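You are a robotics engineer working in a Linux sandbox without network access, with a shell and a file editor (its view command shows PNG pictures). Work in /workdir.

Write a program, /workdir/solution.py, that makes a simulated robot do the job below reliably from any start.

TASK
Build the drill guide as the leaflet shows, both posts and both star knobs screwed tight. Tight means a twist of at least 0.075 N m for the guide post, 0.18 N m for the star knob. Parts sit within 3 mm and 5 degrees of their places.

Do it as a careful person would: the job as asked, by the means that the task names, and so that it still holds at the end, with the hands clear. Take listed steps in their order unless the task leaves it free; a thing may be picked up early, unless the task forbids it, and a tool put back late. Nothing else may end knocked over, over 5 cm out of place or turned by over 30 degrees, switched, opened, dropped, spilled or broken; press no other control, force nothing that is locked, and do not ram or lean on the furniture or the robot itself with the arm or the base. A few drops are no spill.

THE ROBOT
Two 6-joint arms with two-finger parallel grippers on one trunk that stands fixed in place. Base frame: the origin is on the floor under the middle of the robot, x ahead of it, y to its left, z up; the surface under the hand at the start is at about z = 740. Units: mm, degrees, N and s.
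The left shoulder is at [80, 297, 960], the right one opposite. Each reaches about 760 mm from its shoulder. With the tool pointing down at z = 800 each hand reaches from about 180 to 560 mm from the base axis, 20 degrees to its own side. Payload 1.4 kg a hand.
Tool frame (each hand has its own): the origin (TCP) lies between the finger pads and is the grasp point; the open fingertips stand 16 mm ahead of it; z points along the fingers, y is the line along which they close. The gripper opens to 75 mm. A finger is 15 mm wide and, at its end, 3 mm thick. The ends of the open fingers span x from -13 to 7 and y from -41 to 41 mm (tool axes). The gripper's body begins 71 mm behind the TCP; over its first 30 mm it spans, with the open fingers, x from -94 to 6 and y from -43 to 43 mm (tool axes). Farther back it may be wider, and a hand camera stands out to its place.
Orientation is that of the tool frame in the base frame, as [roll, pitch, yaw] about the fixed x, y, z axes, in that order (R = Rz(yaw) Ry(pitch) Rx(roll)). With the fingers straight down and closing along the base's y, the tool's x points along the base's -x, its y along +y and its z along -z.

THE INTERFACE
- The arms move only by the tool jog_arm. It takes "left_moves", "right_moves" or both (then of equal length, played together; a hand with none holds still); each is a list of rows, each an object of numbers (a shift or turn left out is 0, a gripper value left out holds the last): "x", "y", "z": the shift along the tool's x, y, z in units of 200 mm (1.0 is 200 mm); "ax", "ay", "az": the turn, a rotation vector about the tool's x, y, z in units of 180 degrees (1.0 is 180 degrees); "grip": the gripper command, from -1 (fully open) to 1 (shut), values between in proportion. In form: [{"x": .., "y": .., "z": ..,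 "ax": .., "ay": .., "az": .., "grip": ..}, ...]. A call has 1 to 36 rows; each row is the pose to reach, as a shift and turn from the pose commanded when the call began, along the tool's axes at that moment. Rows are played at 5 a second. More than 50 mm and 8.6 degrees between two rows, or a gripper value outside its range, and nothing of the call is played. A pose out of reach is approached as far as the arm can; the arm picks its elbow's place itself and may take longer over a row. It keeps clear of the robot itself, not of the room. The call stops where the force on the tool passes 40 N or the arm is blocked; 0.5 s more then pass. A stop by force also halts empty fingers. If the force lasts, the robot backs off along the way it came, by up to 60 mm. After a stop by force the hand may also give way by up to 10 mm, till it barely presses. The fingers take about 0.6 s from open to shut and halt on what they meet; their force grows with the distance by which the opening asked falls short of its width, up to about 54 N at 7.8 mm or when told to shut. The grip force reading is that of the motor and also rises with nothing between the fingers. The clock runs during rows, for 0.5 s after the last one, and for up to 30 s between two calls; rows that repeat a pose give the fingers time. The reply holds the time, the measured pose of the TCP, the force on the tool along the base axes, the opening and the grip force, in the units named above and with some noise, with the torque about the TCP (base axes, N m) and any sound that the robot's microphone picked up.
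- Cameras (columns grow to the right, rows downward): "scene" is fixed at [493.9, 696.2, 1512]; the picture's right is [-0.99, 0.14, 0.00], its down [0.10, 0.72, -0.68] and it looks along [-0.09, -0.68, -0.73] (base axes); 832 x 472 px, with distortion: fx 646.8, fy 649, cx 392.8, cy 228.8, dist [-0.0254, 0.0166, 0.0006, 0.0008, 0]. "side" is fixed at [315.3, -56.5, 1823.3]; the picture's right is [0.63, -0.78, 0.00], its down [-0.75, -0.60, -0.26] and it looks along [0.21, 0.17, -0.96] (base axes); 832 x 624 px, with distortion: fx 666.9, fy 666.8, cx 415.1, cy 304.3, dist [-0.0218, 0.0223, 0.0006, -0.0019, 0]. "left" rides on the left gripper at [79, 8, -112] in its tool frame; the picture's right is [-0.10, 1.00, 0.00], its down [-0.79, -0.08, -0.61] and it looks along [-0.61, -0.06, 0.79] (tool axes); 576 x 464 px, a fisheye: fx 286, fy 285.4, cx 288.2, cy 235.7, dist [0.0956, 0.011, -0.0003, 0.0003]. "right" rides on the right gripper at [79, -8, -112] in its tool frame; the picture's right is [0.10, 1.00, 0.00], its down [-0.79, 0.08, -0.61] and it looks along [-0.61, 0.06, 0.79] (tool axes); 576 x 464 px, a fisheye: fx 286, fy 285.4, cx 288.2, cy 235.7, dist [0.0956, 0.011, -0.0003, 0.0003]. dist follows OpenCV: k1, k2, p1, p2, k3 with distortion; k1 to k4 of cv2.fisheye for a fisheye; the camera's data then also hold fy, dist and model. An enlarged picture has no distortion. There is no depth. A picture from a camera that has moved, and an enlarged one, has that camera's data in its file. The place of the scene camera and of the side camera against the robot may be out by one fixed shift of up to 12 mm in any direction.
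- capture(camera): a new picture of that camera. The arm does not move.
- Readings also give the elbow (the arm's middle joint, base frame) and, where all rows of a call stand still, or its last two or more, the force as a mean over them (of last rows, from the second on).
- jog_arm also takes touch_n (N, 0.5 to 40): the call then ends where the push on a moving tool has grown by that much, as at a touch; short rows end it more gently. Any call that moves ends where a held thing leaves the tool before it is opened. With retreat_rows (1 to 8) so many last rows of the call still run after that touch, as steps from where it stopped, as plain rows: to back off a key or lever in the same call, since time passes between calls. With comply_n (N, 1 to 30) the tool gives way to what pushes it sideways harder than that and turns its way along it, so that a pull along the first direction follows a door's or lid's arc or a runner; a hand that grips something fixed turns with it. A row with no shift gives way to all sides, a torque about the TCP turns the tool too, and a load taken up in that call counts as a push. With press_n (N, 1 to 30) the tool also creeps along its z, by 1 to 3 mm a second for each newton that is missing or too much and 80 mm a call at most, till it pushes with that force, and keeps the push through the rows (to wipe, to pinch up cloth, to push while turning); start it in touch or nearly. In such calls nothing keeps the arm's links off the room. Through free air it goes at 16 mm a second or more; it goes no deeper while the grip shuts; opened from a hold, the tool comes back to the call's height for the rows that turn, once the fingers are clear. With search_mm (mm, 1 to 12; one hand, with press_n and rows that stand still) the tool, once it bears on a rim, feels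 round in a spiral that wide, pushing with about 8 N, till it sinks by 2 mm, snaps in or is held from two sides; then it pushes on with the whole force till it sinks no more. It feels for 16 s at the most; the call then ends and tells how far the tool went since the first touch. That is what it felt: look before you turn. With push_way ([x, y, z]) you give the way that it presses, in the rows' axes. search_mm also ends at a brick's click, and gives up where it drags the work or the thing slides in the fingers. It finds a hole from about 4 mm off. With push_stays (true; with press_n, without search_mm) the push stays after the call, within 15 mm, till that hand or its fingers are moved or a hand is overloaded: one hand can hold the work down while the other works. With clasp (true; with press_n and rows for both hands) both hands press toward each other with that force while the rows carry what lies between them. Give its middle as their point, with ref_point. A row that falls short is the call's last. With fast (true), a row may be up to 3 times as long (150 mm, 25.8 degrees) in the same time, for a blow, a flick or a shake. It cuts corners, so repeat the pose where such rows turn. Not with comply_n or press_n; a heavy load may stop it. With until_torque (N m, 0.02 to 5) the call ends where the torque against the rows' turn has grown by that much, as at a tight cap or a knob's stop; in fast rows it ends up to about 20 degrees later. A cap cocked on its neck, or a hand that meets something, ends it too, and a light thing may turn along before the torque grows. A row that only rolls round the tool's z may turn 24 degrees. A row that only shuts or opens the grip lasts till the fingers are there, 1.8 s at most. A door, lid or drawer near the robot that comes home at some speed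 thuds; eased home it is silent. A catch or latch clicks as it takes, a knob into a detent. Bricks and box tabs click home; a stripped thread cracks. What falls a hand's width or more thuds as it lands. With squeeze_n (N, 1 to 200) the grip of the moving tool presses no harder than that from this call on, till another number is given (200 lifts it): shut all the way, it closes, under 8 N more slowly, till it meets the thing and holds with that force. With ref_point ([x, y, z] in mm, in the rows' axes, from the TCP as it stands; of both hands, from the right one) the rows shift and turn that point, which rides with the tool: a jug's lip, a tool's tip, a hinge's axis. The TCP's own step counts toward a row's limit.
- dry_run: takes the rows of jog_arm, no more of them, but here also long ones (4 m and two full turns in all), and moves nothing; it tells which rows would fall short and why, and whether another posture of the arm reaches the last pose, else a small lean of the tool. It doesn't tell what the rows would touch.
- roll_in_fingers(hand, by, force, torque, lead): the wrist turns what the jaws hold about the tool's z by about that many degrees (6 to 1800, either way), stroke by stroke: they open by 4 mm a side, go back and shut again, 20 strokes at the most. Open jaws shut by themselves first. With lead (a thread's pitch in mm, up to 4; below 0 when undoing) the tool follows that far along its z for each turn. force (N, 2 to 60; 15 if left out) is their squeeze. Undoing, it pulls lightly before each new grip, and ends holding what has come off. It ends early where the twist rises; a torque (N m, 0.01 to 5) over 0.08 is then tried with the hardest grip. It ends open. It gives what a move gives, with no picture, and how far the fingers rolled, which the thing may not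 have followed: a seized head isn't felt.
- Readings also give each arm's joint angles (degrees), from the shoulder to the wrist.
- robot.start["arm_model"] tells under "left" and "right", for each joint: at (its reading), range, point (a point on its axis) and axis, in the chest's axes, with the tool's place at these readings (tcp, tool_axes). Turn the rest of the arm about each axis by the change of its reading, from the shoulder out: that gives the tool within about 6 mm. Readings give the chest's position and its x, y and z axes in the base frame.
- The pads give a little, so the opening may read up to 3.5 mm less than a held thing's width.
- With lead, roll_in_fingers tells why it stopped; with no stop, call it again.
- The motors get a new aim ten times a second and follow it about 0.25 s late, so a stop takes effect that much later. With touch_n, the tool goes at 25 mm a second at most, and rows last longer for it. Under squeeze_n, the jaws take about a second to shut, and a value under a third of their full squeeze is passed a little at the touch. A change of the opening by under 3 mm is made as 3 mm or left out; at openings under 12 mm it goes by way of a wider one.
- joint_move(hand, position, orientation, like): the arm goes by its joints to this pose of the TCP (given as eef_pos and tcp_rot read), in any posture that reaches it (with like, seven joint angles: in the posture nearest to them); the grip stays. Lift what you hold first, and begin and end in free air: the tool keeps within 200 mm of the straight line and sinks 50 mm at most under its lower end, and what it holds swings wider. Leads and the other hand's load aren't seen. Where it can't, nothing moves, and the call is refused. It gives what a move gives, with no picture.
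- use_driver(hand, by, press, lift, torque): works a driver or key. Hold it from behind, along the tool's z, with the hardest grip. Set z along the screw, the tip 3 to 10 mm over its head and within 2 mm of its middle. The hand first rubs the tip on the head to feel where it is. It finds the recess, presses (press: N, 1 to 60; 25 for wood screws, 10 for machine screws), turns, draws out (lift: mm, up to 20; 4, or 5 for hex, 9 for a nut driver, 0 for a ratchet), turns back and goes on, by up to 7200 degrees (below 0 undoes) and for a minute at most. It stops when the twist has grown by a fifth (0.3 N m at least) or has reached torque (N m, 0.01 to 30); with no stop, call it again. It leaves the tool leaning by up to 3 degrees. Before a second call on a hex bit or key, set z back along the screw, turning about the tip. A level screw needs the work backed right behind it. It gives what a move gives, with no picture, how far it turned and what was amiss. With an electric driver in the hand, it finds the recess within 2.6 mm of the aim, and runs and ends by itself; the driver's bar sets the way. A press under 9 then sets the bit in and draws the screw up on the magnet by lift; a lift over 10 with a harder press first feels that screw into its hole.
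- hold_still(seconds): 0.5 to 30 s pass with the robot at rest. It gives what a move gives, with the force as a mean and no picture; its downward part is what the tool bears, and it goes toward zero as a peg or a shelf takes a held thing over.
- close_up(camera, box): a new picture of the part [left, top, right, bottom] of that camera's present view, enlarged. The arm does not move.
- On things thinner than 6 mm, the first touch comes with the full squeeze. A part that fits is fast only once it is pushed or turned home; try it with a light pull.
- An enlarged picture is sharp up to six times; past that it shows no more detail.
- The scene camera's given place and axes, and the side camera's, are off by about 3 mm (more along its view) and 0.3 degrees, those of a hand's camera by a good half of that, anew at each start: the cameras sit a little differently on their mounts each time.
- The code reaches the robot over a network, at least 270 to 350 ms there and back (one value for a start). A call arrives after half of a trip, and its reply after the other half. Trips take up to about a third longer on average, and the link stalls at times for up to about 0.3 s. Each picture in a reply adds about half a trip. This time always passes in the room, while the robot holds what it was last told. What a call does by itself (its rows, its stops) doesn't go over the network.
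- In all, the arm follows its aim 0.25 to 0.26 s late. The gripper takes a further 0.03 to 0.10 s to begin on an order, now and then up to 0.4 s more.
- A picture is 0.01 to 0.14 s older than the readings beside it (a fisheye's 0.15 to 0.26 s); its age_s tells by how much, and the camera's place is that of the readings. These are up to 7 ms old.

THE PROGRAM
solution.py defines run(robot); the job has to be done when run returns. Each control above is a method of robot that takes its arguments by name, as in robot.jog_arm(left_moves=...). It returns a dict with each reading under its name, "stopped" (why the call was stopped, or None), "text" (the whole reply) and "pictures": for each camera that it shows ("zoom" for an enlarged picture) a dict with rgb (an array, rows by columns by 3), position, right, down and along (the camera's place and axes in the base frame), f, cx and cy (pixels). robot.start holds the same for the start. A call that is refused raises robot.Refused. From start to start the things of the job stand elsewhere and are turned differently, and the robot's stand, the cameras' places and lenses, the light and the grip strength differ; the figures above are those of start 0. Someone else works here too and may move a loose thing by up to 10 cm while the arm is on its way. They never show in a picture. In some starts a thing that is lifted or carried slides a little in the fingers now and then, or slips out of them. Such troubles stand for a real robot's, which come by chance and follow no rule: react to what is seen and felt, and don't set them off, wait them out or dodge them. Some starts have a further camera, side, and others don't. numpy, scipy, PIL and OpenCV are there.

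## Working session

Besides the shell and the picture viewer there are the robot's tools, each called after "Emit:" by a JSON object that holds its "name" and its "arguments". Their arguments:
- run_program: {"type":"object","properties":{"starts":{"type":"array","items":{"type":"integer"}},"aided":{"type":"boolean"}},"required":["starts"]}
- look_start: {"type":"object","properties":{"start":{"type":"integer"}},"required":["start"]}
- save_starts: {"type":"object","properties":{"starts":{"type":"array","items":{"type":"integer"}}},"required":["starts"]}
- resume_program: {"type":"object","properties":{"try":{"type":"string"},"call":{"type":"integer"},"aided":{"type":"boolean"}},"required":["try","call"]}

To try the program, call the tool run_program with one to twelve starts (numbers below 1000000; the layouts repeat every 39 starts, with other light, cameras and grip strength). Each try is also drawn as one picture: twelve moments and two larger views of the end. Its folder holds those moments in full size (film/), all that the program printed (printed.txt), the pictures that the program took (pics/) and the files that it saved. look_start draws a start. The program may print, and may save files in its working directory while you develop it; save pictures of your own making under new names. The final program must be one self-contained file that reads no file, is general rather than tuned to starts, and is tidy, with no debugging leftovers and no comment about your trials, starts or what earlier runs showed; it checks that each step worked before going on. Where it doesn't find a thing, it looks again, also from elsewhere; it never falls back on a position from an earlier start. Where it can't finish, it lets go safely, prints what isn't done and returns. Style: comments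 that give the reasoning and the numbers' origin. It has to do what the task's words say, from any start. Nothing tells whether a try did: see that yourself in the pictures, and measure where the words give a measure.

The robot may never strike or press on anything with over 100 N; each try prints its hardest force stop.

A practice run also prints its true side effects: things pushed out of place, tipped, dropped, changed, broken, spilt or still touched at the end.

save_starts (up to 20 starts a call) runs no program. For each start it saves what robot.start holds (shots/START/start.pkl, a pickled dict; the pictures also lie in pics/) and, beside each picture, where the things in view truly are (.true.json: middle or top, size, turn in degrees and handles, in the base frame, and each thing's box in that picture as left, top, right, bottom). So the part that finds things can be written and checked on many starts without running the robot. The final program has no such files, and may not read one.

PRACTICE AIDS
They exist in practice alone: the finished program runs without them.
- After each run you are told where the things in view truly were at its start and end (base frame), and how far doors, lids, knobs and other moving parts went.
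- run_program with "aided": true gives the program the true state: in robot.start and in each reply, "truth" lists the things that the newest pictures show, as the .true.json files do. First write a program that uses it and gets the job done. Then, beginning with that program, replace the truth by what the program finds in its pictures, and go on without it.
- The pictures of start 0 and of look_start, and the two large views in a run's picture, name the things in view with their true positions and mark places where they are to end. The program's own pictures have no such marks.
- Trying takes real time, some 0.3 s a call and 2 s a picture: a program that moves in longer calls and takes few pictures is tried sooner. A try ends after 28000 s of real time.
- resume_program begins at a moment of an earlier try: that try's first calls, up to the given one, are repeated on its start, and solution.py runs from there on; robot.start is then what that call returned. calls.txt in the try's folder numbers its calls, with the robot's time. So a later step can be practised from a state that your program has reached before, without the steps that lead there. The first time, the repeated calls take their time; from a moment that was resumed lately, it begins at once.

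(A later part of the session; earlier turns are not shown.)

View /workdir/runs/003_start0/leaf_all.png

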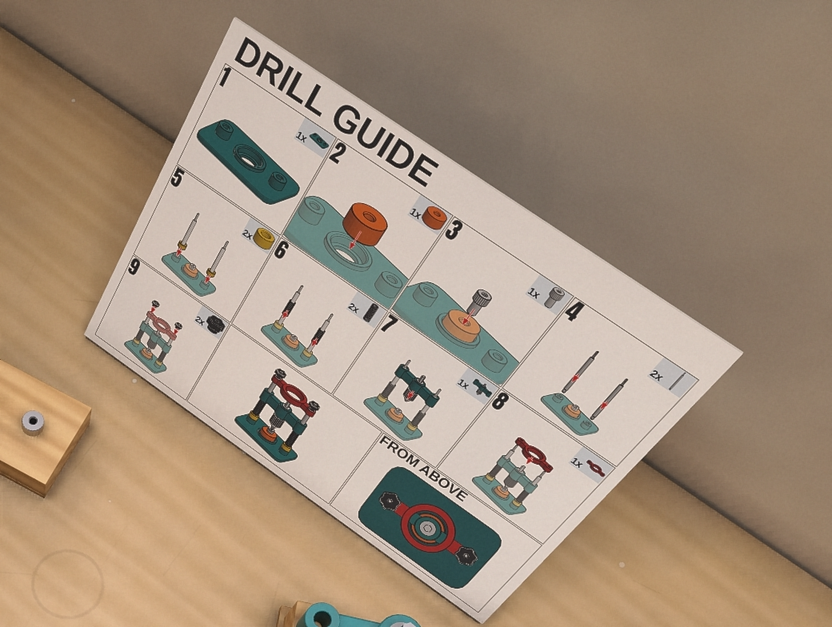

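View /workdir/runs/003_start0/leaf_a.png

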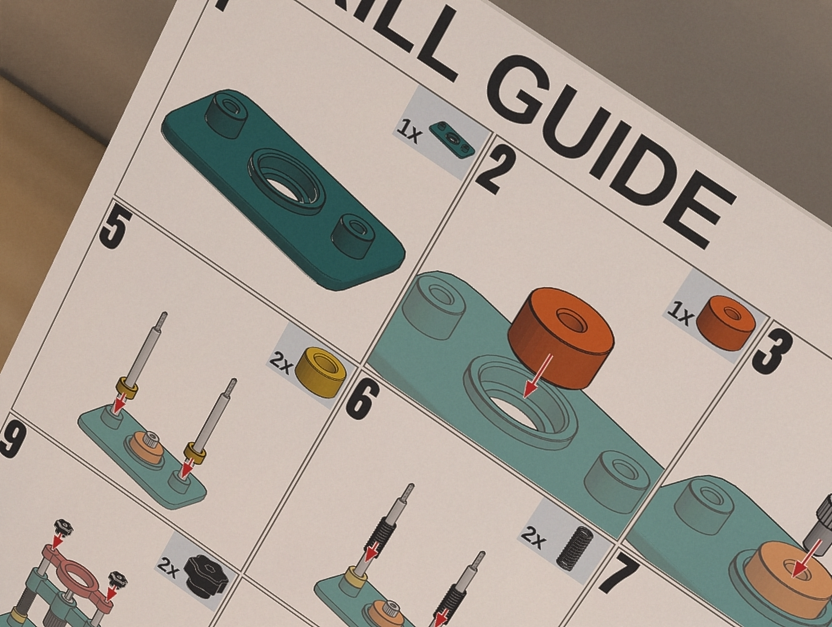

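View /workdir/runs/003_start0/leaf_b.png

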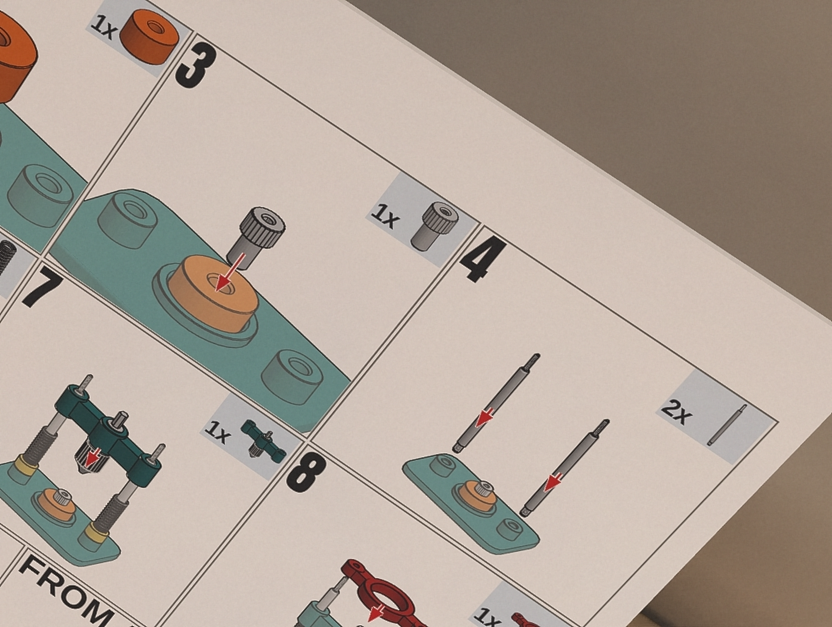

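View /workdir/runs/003_start0/leaf_c.png

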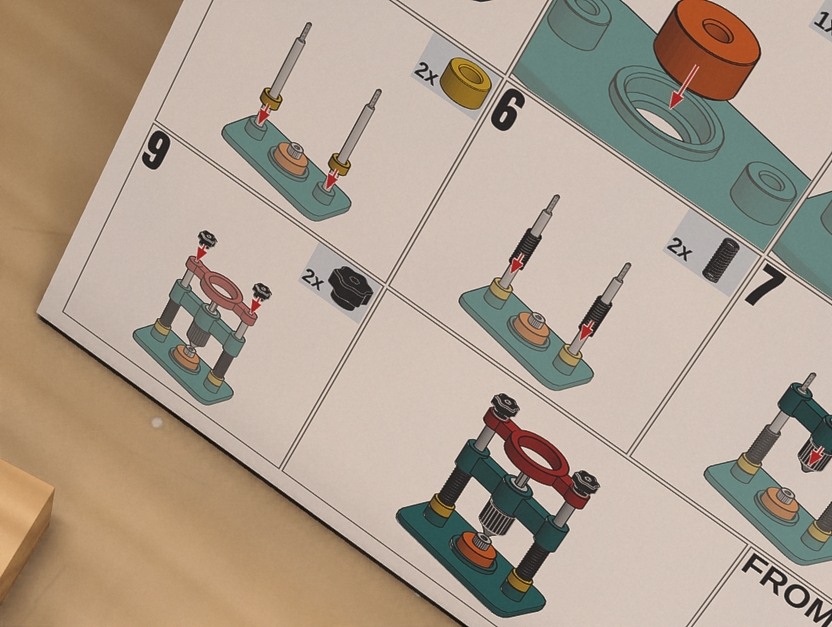

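View /workdir/runs/003_start0/leaf_d.png

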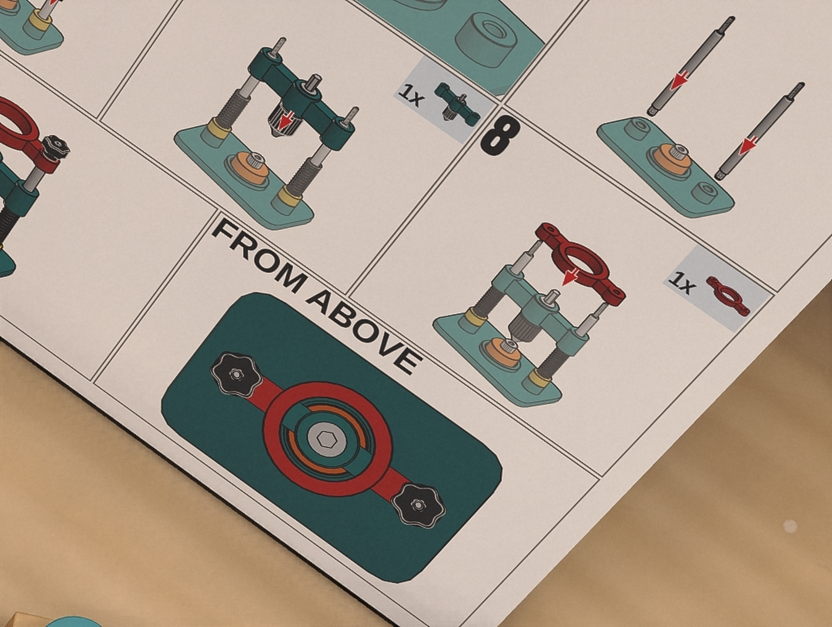

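View /workdir/runs/003_start0/base.png

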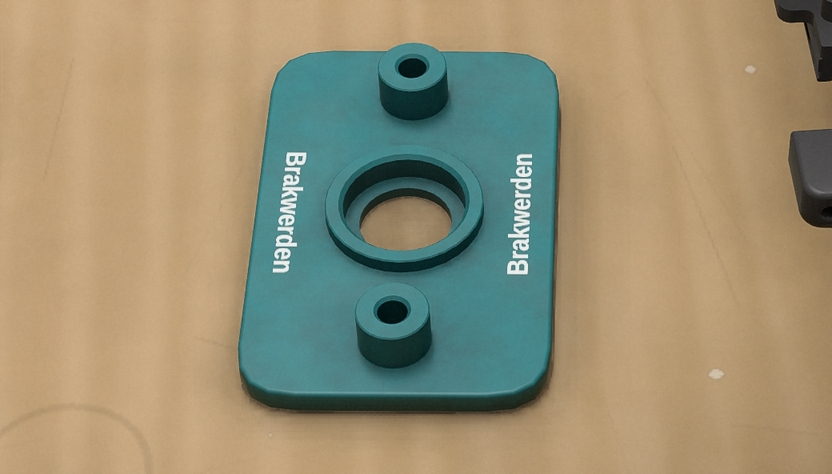

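View /workdir/runs/003_start0/carr.png

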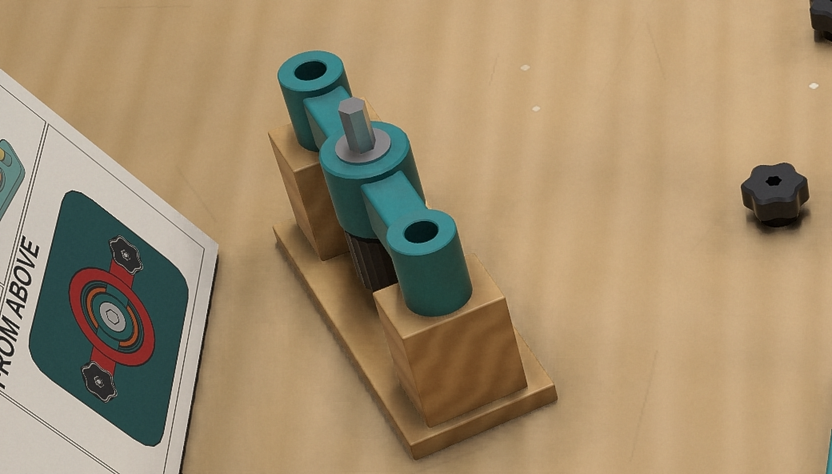

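View /workdir/runs/003_start0/rack.png

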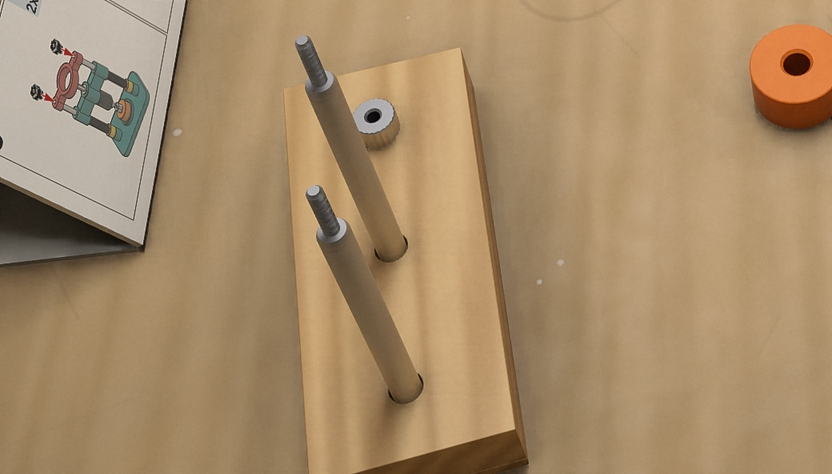

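View /workdir/runs/003_start0/small.png

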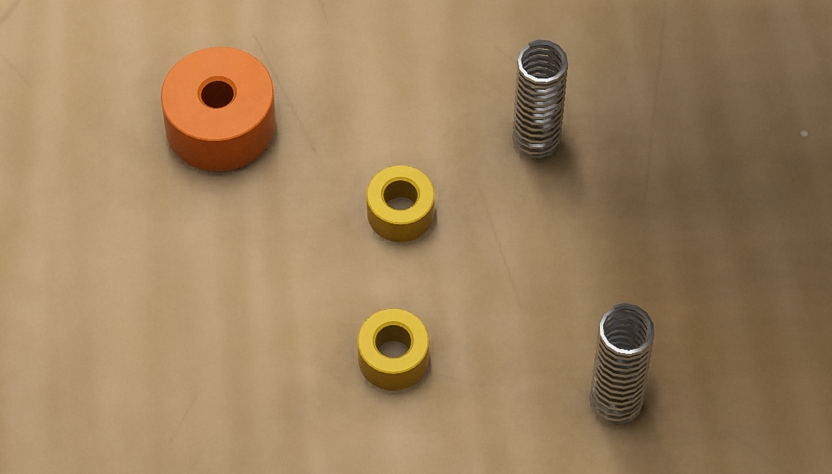

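View /workdir/runs/003_start0/yoke.png

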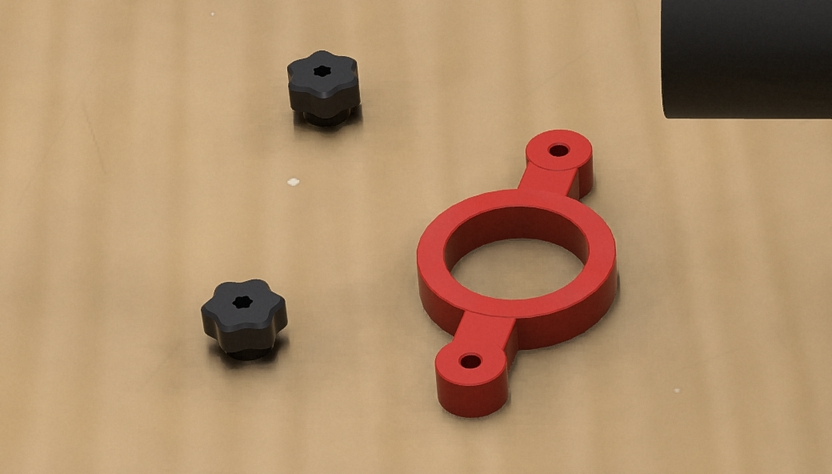

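View /workdir/runs/003_start0/carr2.png

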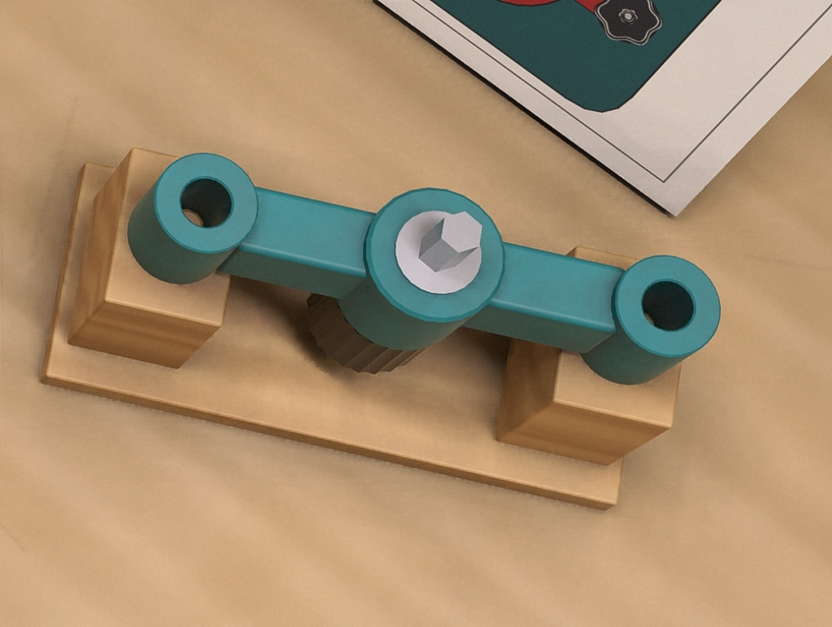

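```bash
cd /workdir; cat > lay.py <<'EOF'
import json,glob,pickle,numpy as np
for s in range(39):
    th={}
    for f in glob.glob(f'shots/{s}/pics/*.true.json'):
        for t in json.load(open(f))['things']:
            th[(t['name'],tuple(t['centre']))]=t
    d=pickle.load(open(f'shots/{s}/start.pkl','rb'))
    print(s,list(d['pictures']),d['left_eef_pos'],d['right_eef_pos'],d['chest position'], d['pictures']['scene']['position'])
    print('   ','; '.join(f"{k[0].split()[-1]} {int(k[1][0])},{int(k[1][1])},{int(t['foot_top_z'][0])}"+(f" y{int(t['yaw'])}" if k[0] in('drill guide base','chuck carriage','top yoke','post rack') else '') for k,t in sorted(th.items())))
    if s==0: sz={k[0]:t['size'] for k,t in th.items()}
    for k,t in th.items():
        if k[0] not in sz or t['size']!=sz[k[0]]: print('      size',k[0],t['size'])
EOF
python3 lay.py
python3 - <<'EOF'
from PIL import Image
for part in range(2):
    im=Image.new('RGB',(416*4,236*5))
    for i in range(20):
        s=part*20+i
        if s>38: break
        im.paste(Image.open(f'/workdir/shots/{s}/pics/000_scene.png').resize((416,236)),((i%4)*416,(i//4)*236))
    im.save(f'/workdir/pics/scenes{part}.png')
EOF
```

```text
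0 ['scene', 'right', 'left', 'side'] [304.6, 252.3, 1014.2] [269.8, -40.2, 999.4] [0.1, 0.1, 960.0] [ 493.9  696.2 1512. ]
    insert 495,184,740; carriage 700,-139,754 y-65; bush 682,202,754; base 474,3,740 y-98; post 664,325,746; post 673,261,746; rack 673,261,740 y-81; spring 362,322,740; spring 371,208,740; seat 429,233,740; seat 440,293,740; knob 506,-314,740; knob 541,-185,740; yoke 442,-204,740 y-111
1 ['scene', 'right', 'left', 'side'] [289.5, 166.0, 1029.5] [300.4, -144.2, 969.3] [0.0, 0.0, 960.2] [ 722.  -501.6 1579.7]
    rest 613,-257,740; insert 448,119,740; carriage 613,-257,754 y-127; bush 596,76,754; base 433,-26,740 y-88; post 616,133,746; post 638,194,746; rack 616,133,740 y-110; spring 417,198,740; spring 513,130,740; seat 432,243,740; seat 510,306,740; knob 347,-278,740; knob 553,-380,740; yoke 469,-255,740 y-100
      size carriage rest [160.0, 64.0, 72.0]
2 ['scene', 'right', 'left', 'side'] [241.3, 481.9, 968.4] [277.4, -439.4, 1012.3] [-0.1, 0.1, 959.9] [ 498.9 -745.2 1485. ]
    insert 361,126,740; carriage 639,-162,754 y-113; bush 610,114,754; base 451,-37,740 y-98; post 611,174,746; post 612,239,746; spring 422,296,740; spring 443,228,740; seat 504,124,740; seat 521,180,740; knob 519,-262,740; knob 541,-369,740; yoke 404,-260,740 y-85
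3 ['scene', 'right', 'left', 'side'] [341.7, 200.3, 968.7] [284.1, -426.0, 967.6] [-0.0, -0.1, 959.9] [ 153.2  725.4 1402.1]
    insert 412,142,740; carriage 610,-140,754 y-105; bush 569,140,754; base 407,15,740 y-94; post 583,198,746; post 599,261,746; rack 583,198,740 y-104; spring 307,223,740; spring 341,305,740; seat 356,151,740; seat 393,231,740; knob 408,-324,740; knob 556,-301,740; yoke 423,-191,740 y-53
4 ['scene', 'right', 'left', 'side'] [234.0, 489.3, 990.7] [281.4, -429.3, 967.9] [0.1, -0.0, 960.0] [ 308.3  610.9 1692.7]
    insert 556,183,740; carriage 677,-186,754 y-88; bush 680,116,754; base 502,37,740 y-110; post 696,174,746; post 714,237,746; spring 397,219,740; spring 588,292,740; seat 472,260,740; seat 505,337,740; knob 509,-367,740; knob 556,-267,740; yoke 402,-175,740 y-71
5 ['scene', 'right', 'left', 'side'] [360.0, 222.6, 968.6] [268.1, -55.2, 968.8] [-0.1, 0.0, 960.0] [ 160.6  945.9 1547.6]
    insert 369,139,740; carriage 639,-227,754 y-74; bush 583,165,754; base 398,-46,740 y-93; post 582,290,746; post 583,225,746; rack 583,225,740 y-90; spring 409,227,740; spring 483,141,740; seat 499,203,740; seat 622,90,740; knob 299,-307,740; knob 424,-240,740; yoke 523,-249,740 y-82
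6 ['scene', 'right', 'left', 'side'] [243.1, 480.2, 969.7] [274.4, -439.6, 1003.8] [-0.0, -0.0, 960.0] [ 138.4  475.9 1681.5]
    insert 361,113,740; carriage 583,-169,754 y-100; bush 601,124,754; base 406,-28,740 y-85; post 604,184,746; post 609,248,746; spring 341,210,740; spring 355,280,740; seat 462,171,740; seat 480,300,740; knob 520,-364,740; knob 545,-294,740; yoke 395,-229,740 y-111
7 ['scene', 'right', 'left', 'side'] [250.1, 470.4, 1023.5] [313.3, -113.3, 969.2] [0.1, -0.0, 959.9] [ 722.3 -469.6 1664.4]
    rest 669,-180,740; insert 359,145,740; carriage 669,-180,754 y-88; bush 599,24,754; base 413,-28,740 y-119; post 590,148,746; post 595,83,746; rack 595,83,740 y-86; spring 480,136,740; spring 561,235,740; seat 382,246,740; seat 446,242,740; knob 337,-356,740; knob 478,-416,740; yoke 443,-251,740 y-67
      size carriage rest [160.0, 64.0, 72.0]
8 ['scene', 'right', 'left', 'side'] [323.5, 226.3, 997.2] [321.8, -91.3, 968.9] [-0.2, -0.1, 959.8] [ 644.5  614.8 1491.2]
    rest 618,-122,740; insert 379,177,740; carriage 618,-122,754 y-80; bush 622,200,754; base 430,38,740 y-97; post 582,319,746; post 603,257,746; rack 603,257,740 y-71; spring 353,271,740; spring 397,234,740; seat 440,162,740; seat 456,310,740; knob 406,-284,740; knob 609,-262,740; yoke 332,-173,740 y-81
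      size carriage rest [160.0, 64.0, 72.0]
9 ['scene', 'right', 'left', 'side'] [316.2, 291.8, 968.6] [272.9, -7.7, 969.1] [0.1, 0.0, 960.1] [ 276.1 -617.8 1341.8]
    rest 630,10,740; insert 570,288,740; carriage 630,10,754 y-100; bush 692,225,754; base 458,146,740 y-84; post 683,350,746; post 688,285,746; rack 688,285,740 y-86; spring 356,226,740; spring 603,367,740; seat 477,348,740; seat 555,343,740; knob 357,-219,740; knob 521,-242,740; yoke 460,-98,740 y-82
      size carriage rest [160.0, 64.0, 72.0]
10 ['scene', 'right', 'left', 'side'] [333.1, 210.9, 968.9] [307.3, -128.1, 989.1] [0.1, -0.2, 960.0] [ 780.1  617.7 1895.3]
    rest 577,-250,740; insert 350,141,740; carriage 577,-250,754 y-89; bush 587,21,754; base 428,-5,740 y-96; post 575,145,746; post 581,81,746; rack 581,81,740 y-85; spring 411,271,740; spring 474,133,740; seat 416,205,740; seat 482,245,740; knob 464,-254,740; knob 475,-395,740; yoke 383,-259,740 y-84
      size carriage rest [160.0, 64.0, 72.0]
11 ['scene', 'right', 'left', 'side'] [338.0, 205.5, 968.7] [268.6, -53.5, 1010.2] [-0.2, -0.0, 959.9] [ 565.2 -644.6 1544.5]
    rest 635,-117,740; insert 421,146,740; carriage 635,-117,754 y-119; bush 592,154,754; base 425,-22,740 y-114; post 571,277,746; post 582,213,746; rack 582,213,740 y-81; spring 361,247,740; spring 386,207,740; seat 464,262,740; seat 480,143,740; knob 394,-370,740; knob 474,-259,740; yoke 383,-255,740 y-71
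      size carriage rest [160.0, 64.0, 72.0]
12 ['scene', 'right', 'left', 'side'] [260.5, 463.1, 967.7] [259.4, -459.1, 997.8] [0.1, 0.1, 959.9] [ 155.2  520.3 1664.3]
    insert 412,107,740; carriage 685,-187,754 y-53; bush 632,111,754; base 475,-98,740 y-103; post 659,165,746; post 687,224,746; spring 472,84,740; spring 479,230,740; seat 503,163,740; seat 550,176,740; knob 538,-414,740; knob 587,-340,740; yoke 483,-292,740 y-96
13 ['scene', 'right', 'left', 'side'] [257.4, 466.5, 1001.5] [304.8, -138.5, 1013.6] [-0.1, -0.1, 960.1] [ 686.9 -430.7 1676.4]
    rest 577,-185,740; insert 440,120,740; carriage 577,-185,754 y-102; bush 591,106,754; base 408,-42,740 y-83; post 611,163,746; post 632,224,746; spring 395,236,740; spring 512,80,740; seat 374,80,740; seat 482,308,740; knob 416,-401,740; knob 550,-391,740; yoke 429,-236,740 y-70
      size carriage rest [160.0, 64.0, 72.0]
14 ['scene', 'right', 'left', 'side'] [249.0, 477.5, 1003.0] [309.9, -123.9, 968.9] [-0.2, 0.0, 960.1] [ 741.9  597.5 1602.8]
    rest 642,-207,740; insert 498,106,740; carriage 642,-207,754 y-63; bush 593,135,754; base 463,-41,740 y-61; post 618,189,746; post 646,248,746; spring 345,203,740; spring 433,259,740; seat 393,125,740; seat 430,195,740; knob 541,-257,740; knob 628,-326,740; yoke 408,-255,740 y-93
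      size carriage rest [160.0, 64.0, 72.0]
15 ['scene', 'right', 'left', 'side'] [285.1, 174.7, 1014.5] [322.5, -90.0, 968.9] [0.1, -0.1, 959.9] [ 789.7  379.2 1625.5]
    rest 608,-161,740; insert 470,136,740; carriage 608,-161,754 y-76; bush 591,130,754; base 413,-14,740 y-62; post 582,254,746; post 586,190,746; rack 587,190,740 y-86; spring 302,268,740; spring 318,186,740; seat 435,232,740; seat 504,259,740; knob 402,-364,740; knob 514,-409,740; yoke 430,-225,740 y-105
      size carriage rest [160.0, 64.0, 72.0]
16 ['scene', 'right', 'left', 'side'] [334.9, 210.3, 968.8] [266.5, -60.1, 968.9] [0.1, -0.1, 960.1] [ 209.  -686.2 1358.4]
    rest 607,-180,740; insert 350,188,740; carriage 607,-180,754 y-113; bush 584,129,754; base 437,32,740 y-74; post 602,186,746; post 623,247,746; rack 602,186,740 y-108; spring 404,187,740; spring 453,201,740; seat 419,355,740; seat 461,262,740; knob 385,-317,740; knob 452,-349,740; yoke 438,-186,740 y-106
      size carriage rest [160.0, 64.0, 72.0]
17 ['scene', 'right', 'left', 'side'] [275.6, 188.4, 1015.0] [277.5, -440.5, 967.7] [0.1, -0.0, 960.1] [ 170.9  664.6 1914.9]
    rest 559,-245,740; insert 556,14,740; carriage 559,-245,754 y-90; bush 667,129,754; base 413,-12,740 y-99; post 652,253,746; post 660,189,746; spring 317,238,740; spring 544,133,740; seat 449,220,740; seat 556,183,740; knob 313,-355,740; knob 444,-400,740; yoke 433,-201,740 y-71
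      size carriage rest [160.0, 64.0, 72.0]
18 ['scene', 'right', 'left', 'side'] [256.1, 469.6, 968.1] [322.0, -88.7, 968.9] [0.1, -0.0, 959.9] [ 551.7  811.3 1400.1]
    rest 577,-248,740; insert 388,121,740; carriage 577,-248,754 y-110; bush 619,59,754; base 437,-29,740 y-72; post 583,178,746; post 602,116,746; rack 602,116,740 y-73; spring 398,214,740; spring 439,211,740; seat 501,173,740; seat 518,285,740; knob 342,-371,740; knob 397,-408,740; yoke 420,-258,740 y-97
      size carriage rest [160.0, 64.0, 72.0]
19 ['scene', 'right', 'left', 'side'] [254.0, 470.9, 968.4] [319.4, -100.4, 968.6] [0.1, 0.2, 960.1] [ 714.4 -612.8 1445.3]
    rest 650,-201,740; insert 378,129,740; carriage 650,-201,754 y-94; bush 578,136,754; base 487,-37,740 y-60; post 581,196,746; post 583,261,746; rack 581,196,740 y-92; spring 413,222,740; spring 497,117,740; seat 360,69,740; seat 495,288,740; knob 350,-252,740; knob 410,-358,740; yoke 521,-255,740 y-46
      size carriage rest [160.0, 64.0, 72.0]
20 ['scene', 'right', 'left', 'side'] [330.0, 217.4, 969.1] [318.6, -100.5, 969.1] [0.1, -0.1, 960.0] [ 590.2  559.2 1514.8]
    rest 665,-181,740; insert 433,145,740; carriage 665,-181,754 y-85; bush 642,174,754; base 435,-35,740 y-116; post 585,285,746; post 615,227,746; rack 615,227,740 y-63; spring 408,221,740; spring 439,263,740; seat 491,302,740; seat 501,211,740; knob 503,-271,740; knob 540,-341,740; yoke 365,-252,740 y-59
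      size carriage rest [160.0, 64.0, 72.0]
21 ['scene', 'right', 'left', 'side'] [313.0, 239.9, 1030.7] [295.4, -403.3, 965.0] [0.2, 0.0, 960.1] [ -54.8  957.6 1535.6]
    rest 583,-122,740; insert 496,247,740; carriage 583,-122,754 y-120; bush 608,260,754; base 410,61,740 y-101; post 584,382,746; post 596,319,746; rack 596,319,740 y-79; spring 379,343,740; spring 393,243,740; seat 443,256,740; seat 508,305,740; knob 451,-312,740; knob 503,-280,740; yoke 391,-155,740 y-113
      size carriage rest [160.0, 64.0, 72.0]
22 ['scene', 'right', 'left', 'side'] [290.4, 164.7, 999.8] [261.9, -78.2, 1012.3] [-0.1, -0.0, 959.9] [ 283.1 -463.6 1572.8]
    insert 399,145,740; carriage 610,-255,754 y-125; bush 592,42,754; base 424,-39,740 y-72; post 624,92,746; post 660,147,746; rack 624,92,740 y-123; spring 346,227,740; spring 558,278,740; seat 440,223,740; seat 460,277,740; knob 330,-249,740; knob 388,-316,740; yoke 456,-254,740 y-90
23 ['scene', 'right', 'left', 'side'] [350.1, 183.9, 968.6] [320.4, -94.9, 969.1] [-0.0, 0.0, 959.9] [ 786.2  643.2 1370.5]
    rest 577,-68,740; insert 447,198,740; carriage 577,-68,754 y-96; bush 604,113,754; base 414,24,740 y-66; post 617,172,746; post 631,235,746; rack 617,171,740 y-103; spring 340,213,740; spring 390,231,740; seat 418,347,740; seat 510,231,740; knob 310,-316,740; knob 511,-273,740; yoke 410,-199,740 y-83
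      size carriage rest [160.0, 64.0, 72.0]
24 ['scene', 'right', 'left', 'side'] [302.4, 253.3, 968.7] [273.2, -22.9, 968.6] [-0.1, 0.2, 960.0] [ 742.8  417.7 1620.1]
    rest 577,-98,740; insert 461,227,740; carriage 577,-98,754 y-110; bush 613,194,754; base 423,88,740 y-78; post 615,254,746; post 617,319,746; rack 615,254,740 y-92; spring 298,227,740; spring 433,312,740; seat 378,228,740; seat 503,386,740; knob 351,-264,740; knob 557,-293,740; yoke 361,-126,740 y-57
      size carriage rest [160.0, 64.0, 72.0]
25 ['scene', 'right', 'left', 'side'] [295.4, 155.6, 1023.8] [262.2, -78.2, 997.4] [0.0, -0.1, 960.1] [ 268.1 -606.6 1549.8]
    insert 466,126,740; carriage 636,-186,754 y-84; bush 638,44,754; base 412,-19,740 y-111; post 602,164,746; post 621,101,746; rack 621,101,740 y-73; spring 400,188,740; spring 522,124,740; seat 455,239,740; seat 473,182,740; knob 367,-402,740; knob 561,-288,740; yoke 357,-255,740 y-115
26 ['scene', 'right', 'left', 'side'] [246.9, 477.0, 968.9] [271.4, -444.0, 966.3] [-0.1, -0.1, 960.0] [ 317.4  620.3 1661.3]
    insert 433,129,740; carriage 656,-186,754 y-60; bush 689,87,754; base 466,-15,740 y-76; post 631,198,746; post 661,140,746; spring 442,250,740; spring 498,113,740; seat 409,196,740; seat 517,277,740; knob 395,-263,740; knob 529,-379,740; yoke 486,-255,740 y-105
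27 ['scene', 'right', 'left', 'side'] [311.7, 242.0, 990.8] [317.5, -105.0, 968.9] [-0.1, 0.1, 959.9] [ 566.7 -624.6 1494. ]
    rest 557,-162,740; insert 492,173,740; carriage 557,-162,754 y-90; bush 639,90,754; base 402,1,740 y-92; post 651,149,746; post 665,213,746; rack 651,149,740 y-102; spring 333,185,740; spring 556,342,740; seat 399,366,740; seat 410,271,740; knob 468,-360,740; knob 520,-327,740; yoke 419,-200,740 y-91
      size carriage rest [160.0, 64.0, 72.0]
28 ['scene', 'right', 'left', 'side'] [261.3, 464.4, 968.6] [260.0, -459.6, 1022.9] [-0.1, 0.1, 959.9] [  92.1  431.  1686.8]
    insert 532,70,740; carriage 695,-230,754 y-72; bush 698,77,754; base 453,-64,740 y-99; post 628,180,746; post 665,127,746; spring 476,109,740; spring 490,163,740; seat 433,258,740; seat 549,166,740; knob 369,-381,740; knob 562,-314,740; yoke 446,-253,740 y-93
29 ['scene', 'right', 'left', 'side'] [297.1, 153.8, 999.3] [270.6, -445.1, 968.2] [-0.1, -0.0, 960.1] [   8.  -425.  1619.9]
    insert 463,140,740; carriage 587,-170,754 y-76; bush 565,31,754; base 433,-7,740 y-82; post 566,91,746; post 567,156,746; rack 566,91,740 y-91; spring 328,219,740; spring 426,254,740; seat 379,145,740; seat 541,288,740; knob 405,-390,740; knob 562,-335,740; yoke 469,-256,740 y-97
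30 ['scene', 'right', 'left', 'side'] [331.6, 213.3, 968.9] [297.0, -404.5, 968.0] [0.0, -0.1, 960.1] [ 259.6 -537.7 1594.1]
    insert 557,104,740; carriage 659,-111,754 y-96; bush 651,132,754; base 407,64,740 y-116; post 650,192,746; post 650,257,746; rack 650,192,740 y-90; spring 306,196,740; spring 548,317,740; seat 391,249,740; seat 457,285,740; knob 444,-278,740; knob 587,-137,740; yoke 371,-138,740 y-67
31 ['scene', 'right', 'left', 'side'] [325.4, 222.9, 968.8] [283.0, -428.6, 967.7] [-0.0, 0.0, 959.8] [ -40.   990.8 2114.4]
    rest 578,-277,740; insert 415,120,740; carriage 578,-277,754 y-102; bush 615,157,754; base 436,-18,740 y-100; post 623,216,746; post 632,281,746; rack 623,216,740 y-98; spring 336,206,740; spring 377,291,740; seat 435,274,740; seat 500,180,740; knob 423,-388,740; knob 484,-267,740; yoke 407,-240,740 y-86
      size carriage rest [160.0, 64.0, 72.0]
32 ['scene', 'right', 'left', 'side'] [314.7, 237.4, 968.7] [264.0, -69.0, 968.8] [-0.0, -0.2, 960.2] [  62.5 -638.5 1398.4]
    insert 440,163,740; carriage 672,-161,754 y-88; bush 570,142,754; base 430,14,740 y-79; post 588,199,746; post 607,261,746; rack 588,199,740 y-107; spring 309,270,740; spring 337,205,740; seat 356,282,740; seat 413,265,740; knob 465,-202,740; knob 481,-256,740; yoke 383,-191,740 y-97
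33 ['scene', 'right', 'left', 'side'] [302.0, 141.8, 1009.1] [321.6, -89.2, 969.2] [0.1, 0.1, 960.0] [ 630.8  449.  1582.5]
    rest 616,-136,740; insert 444,120,740; carriage 616,-136,754 y-95; bush 641,43,754; base 415,-54,740 y-91; post 582,153,746; post 613,96,746; rack 613,96,740 y-62; spring 368,214,740; spring 412,218,740; seat 366,165,740; seat 472,218,740; knob 359,-372,740; knob 542,-262,740; yoke 358,-247,740 y-97
      size carriage rest [160.0, 64.0, 72.0]
34 ['scene', 'right', 'left', 'side'] [289.7, 267.8, 968.8] [273.4, -12.0, 989.2] [0.0, -0.0, 960.0] [ 777.4  653.9 1436.9]
    rest 592,-58,740; insert 457,230,740; carriage 592,-58,754 y-76; bush 636,219,754; base 434,82,740 y-116; post 638,279,746; post 640,344,746; rack 638,279,740 y-92; spring 336,351,740; spring 340,215,740; seat 410,367,740; seat 488,310,740; knob 347,-198,740; knob 424,-302,740; yoke 460,-114,740 y-92
      size carriage rest [160.0, 64.0, 72.0]
35 ['scene', 'right', 'left', 'side'] [354.1, 255.4, 968.4] [289.7, -412.8, 964.5] [-0.1, -0.0, 960.0] [ 726.7 -660.6 1513.1]
    rest 608,-225,740; insert 506,179,740; carriage 608,-225,754 y-86; bush 599,125,754; base 439,22,740 y-111; post 609,184,746; post 620,248,746; rack 609,184,740 y-100; spring 404,348,740; spring 413,194,740; seat 407,245,740; seat 474,332,740; knob 420,-334,740; knob 489,-253,740; yoke 413,-168,740 y-83
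      size carriage rest [160.0, 64.0, 72.0]
36 ['scene', 'right', 'left', 'side'] [336.7, 208.4, 968.7] [315.0, -111.3, 968.9] [-0.0, -0.0, 959.9] [ 718.8 -551.3 1569.9]
    rest 652,-243,740; insert 347,48,740; carriage 652,-243,754 y-113; bush 644,145,754; base 455,0,740 y-91; post 608,265,746; post 626,203,746; rack 626,203,740 y-73; spring 363,185,740; spring 430,270,740; seat 465,149,740; seat 524,175,740; knob 470,-247,740; knob 544,-352,740; yoke 357,-255,740 y-48
      size carriage rest [160.0, 64.0, 72.0]
37 ['scene', 'right', 'left', 'side'] [312.9, 241.9, 968.5] [261.6, -76.0, 993.8] [0.0, 0.1, 959.9] [ 259.3 -447.1 1604.7]
    rest 640,-82,740; insert 533,196,740; carriage 640,-82,754 y-58; bush 659,198,754; base 467,44,740 y-83; post 628,319,746; post 644,256,746; rack 644,256,740 y-76; spring 382,247,740; spring 460,195,740; seat 449,254,740; seat 523,265,740; knob 381,-331,740; knob 627,-327,740; yoke 483,-202,740 y-79
      size carriage rest [160.0, 64.0, 72.0]
38 ['scene', 'right', 'left', 'side'] [342.1, 198.8, 968.7] [322.5, -90.5, 969.0] [-0.1, -0.1, 960.2] [ 813.2 -399.5 1566.7]
    rest 630,-207,740; insert 387,140,740; carriage 630,-207,754 y-65; bush 570,18,754; base 408,-22,740 y-106; post 589,75,746; post 610,137,746; rack 589,75,740 y-108; spring 312,196,740; spring 490,141,740; seat 384,199,740; seat 462,237,740; knob 370,-236,740; knob 382,-287,740; yoke 476,-250,740 y-105
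      size carriage rest [160.0, 64.0, 72.0]
```

View /workdir/pics/scenes0.png

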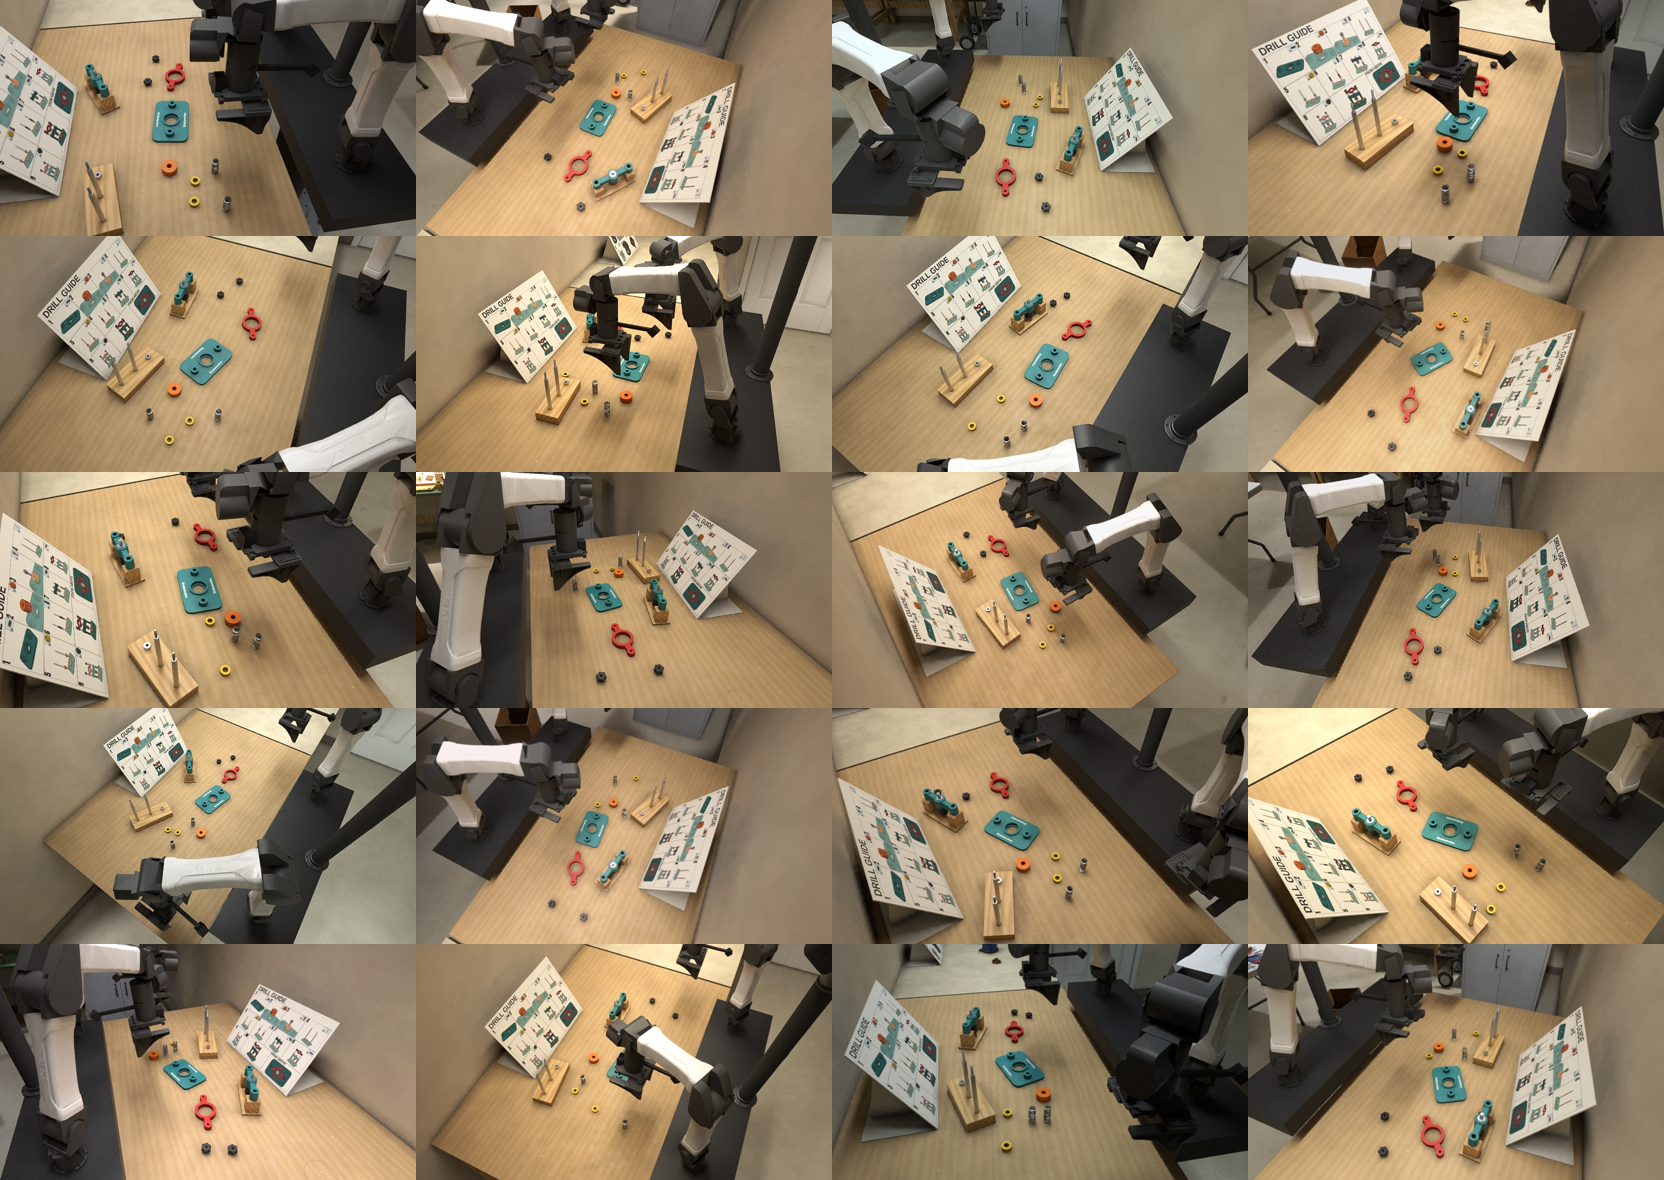

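```bash
cd /workdir; cat > solution.py <<'EOF'
import numpy as np, time, pickle, os
from scipy.spatial.transform import Rotation as Rot
def run(robot):
    log=open('log.txt','w')
    def P(*a): print(*a,file=log,flush=True)
    P([m for m in dir(robot) if not m.startswith('_')])
    def call(name,**kw):
        t=time.time()
        try:
            r=getattr(robot,name)(**kw)
        except robot.Refused as e:
            P(name,'REFUSED',e); return None
        P('##',name,round(time.time()-t,2),list(r.get('pictures',{})),r.get('stopped'))
        return r
    r=call('jog_arm',left_moves=[{'z':0.1},{'z':0.2}]); P(r['text']); P(list(r))
    r=call('hold_still',seconds=1); P(r['text'])
    r=call('capture',camera='left'); P(r['text']); P(list(r))
    r=call('close_up',camera='left',box=[188,150,388,310]); P(r['text']); P({k:v for k,v in r['pictures']['zoom'].items() if k!='rgb'}, r['pictures']['zoom']['rgb'].shape)
    r=call('close_up',camera='left',box=[20,150,220,310]); P(r['text']); P({k:v for k,v in r['pictures']['zoom'].items() if k!='rgb'}, r['pictures']['zoom']['rgb'].shape)
    r=call('dry_run',left_moves=[{'x':-1.0},{'x':-2.0}]); P(r['text']); P(list(r))
    r=call('jog_arm',left_moves=[{'grip':1}]); P(r['text'])
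    r=call('close_up',camera='left',box=[238,160,338,300])
    r=call('jog_arm',left_moves=[{'grip':0}]); P(r['text'])
    r=call('close_up',camera='left',box=[188,150,388,310])
    r=call('joint_move',hand='left',position=[380,200,950],orientation=[180,0,180]); P(r['text'])
    r=call('close_up',camera='scene',box=[380,150,650,400])
    r=call('close_up',camera='side',box=[200,200,450,450])
    r=call('roll_in_fingers',hand='left',by=360,lead=1); P(r['text'])
EOF
```

```text
(no output)
```

Emit:
{"name": "run_program", "arguments": {"starts": [0]}}

```text
start 0: the program ran to its end; ended at 15 s after 14 calls; force stops 0; side effects: none; picture: runs/004_start0/film.png
truly, at the start (base frame, mm): drill guide base middle [474.0, 3.0, 753.0], turned -98.0 degrees; centre insert middle [495.0, 184.0, 752.0], turned -59.0 degrees; drill bush middle [682.0, 202.0, 770.0], turned -81.0 degrees; spring seat middle [429.0, 233.0, 747.0], turned -120.0 degrees; return spring middle [371.0, 208.0, 767.0], turned -65.0 degrees; spring seat middle [440.0, 293.0, 747.0], turned -62.0 degrees; return spring middle [362.0, 322.0, 767.0], turned -71.0 degrees; chuck carriage middle [700.0, -139.0, 806.0], turned -65.0 degrees; top yoke middle [442.0, -204.0, 748.0], turned -111.0 degrees; guide post middle [664.0, 325.0, 836.0], turned 9.0 degrees; star knob middle [541.0, -185.0, 750.0], turned 31.0 degrees; guide post middle [673.0, 261.0, 836.0], turned 9.0 degrees; star knob middle [506.0, -314.0, 750.0], turned 0.0 degrees; post rack middle [673.0, 261.0, 757.0], turned -81.0 degrees
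truly, at the end (base frame, mm): drill guide base middle [474.0, 3.0, 753.0], turned -98.0 degrees; centre insert middle [495.0, 184.0, 752.0], turned -59.0 degrees; drill bush middle [682.0, 202.0, 770.0], turned -81.0 degrees; spring seat middle [429.0, 233.0, 747.0], turned -120.0 degrees; return spring middle [371.0, 208.0, 767.0], turned -65.0 degrees; spring seat middle [440.0, 293.0, 747.0], turned -62.0 degrees; return spring middle [362.0, 322.0, 767.0], turned -71.0 degrees; chuck carriage middle [700.0, -139.0, 806.0], turned -65.0 degrees; top yoke middle [442.0, -204.0, 748.0], turned -111.0 degrees; guide post middle [664.0, 325.0, 836.0], turned 9.0 degrees; star knob middle [541.0, -185.0, 750.0], turned 31.0 degrees; guide post middle [673.0, 261.0, 836.0], turned 9.0 degrees; star knob middle [506.0, -314.0, 750.0], turned 0.0 degrees; post rack middle [673.0, 261.0, 757.0], turned -81.0 degrees
```

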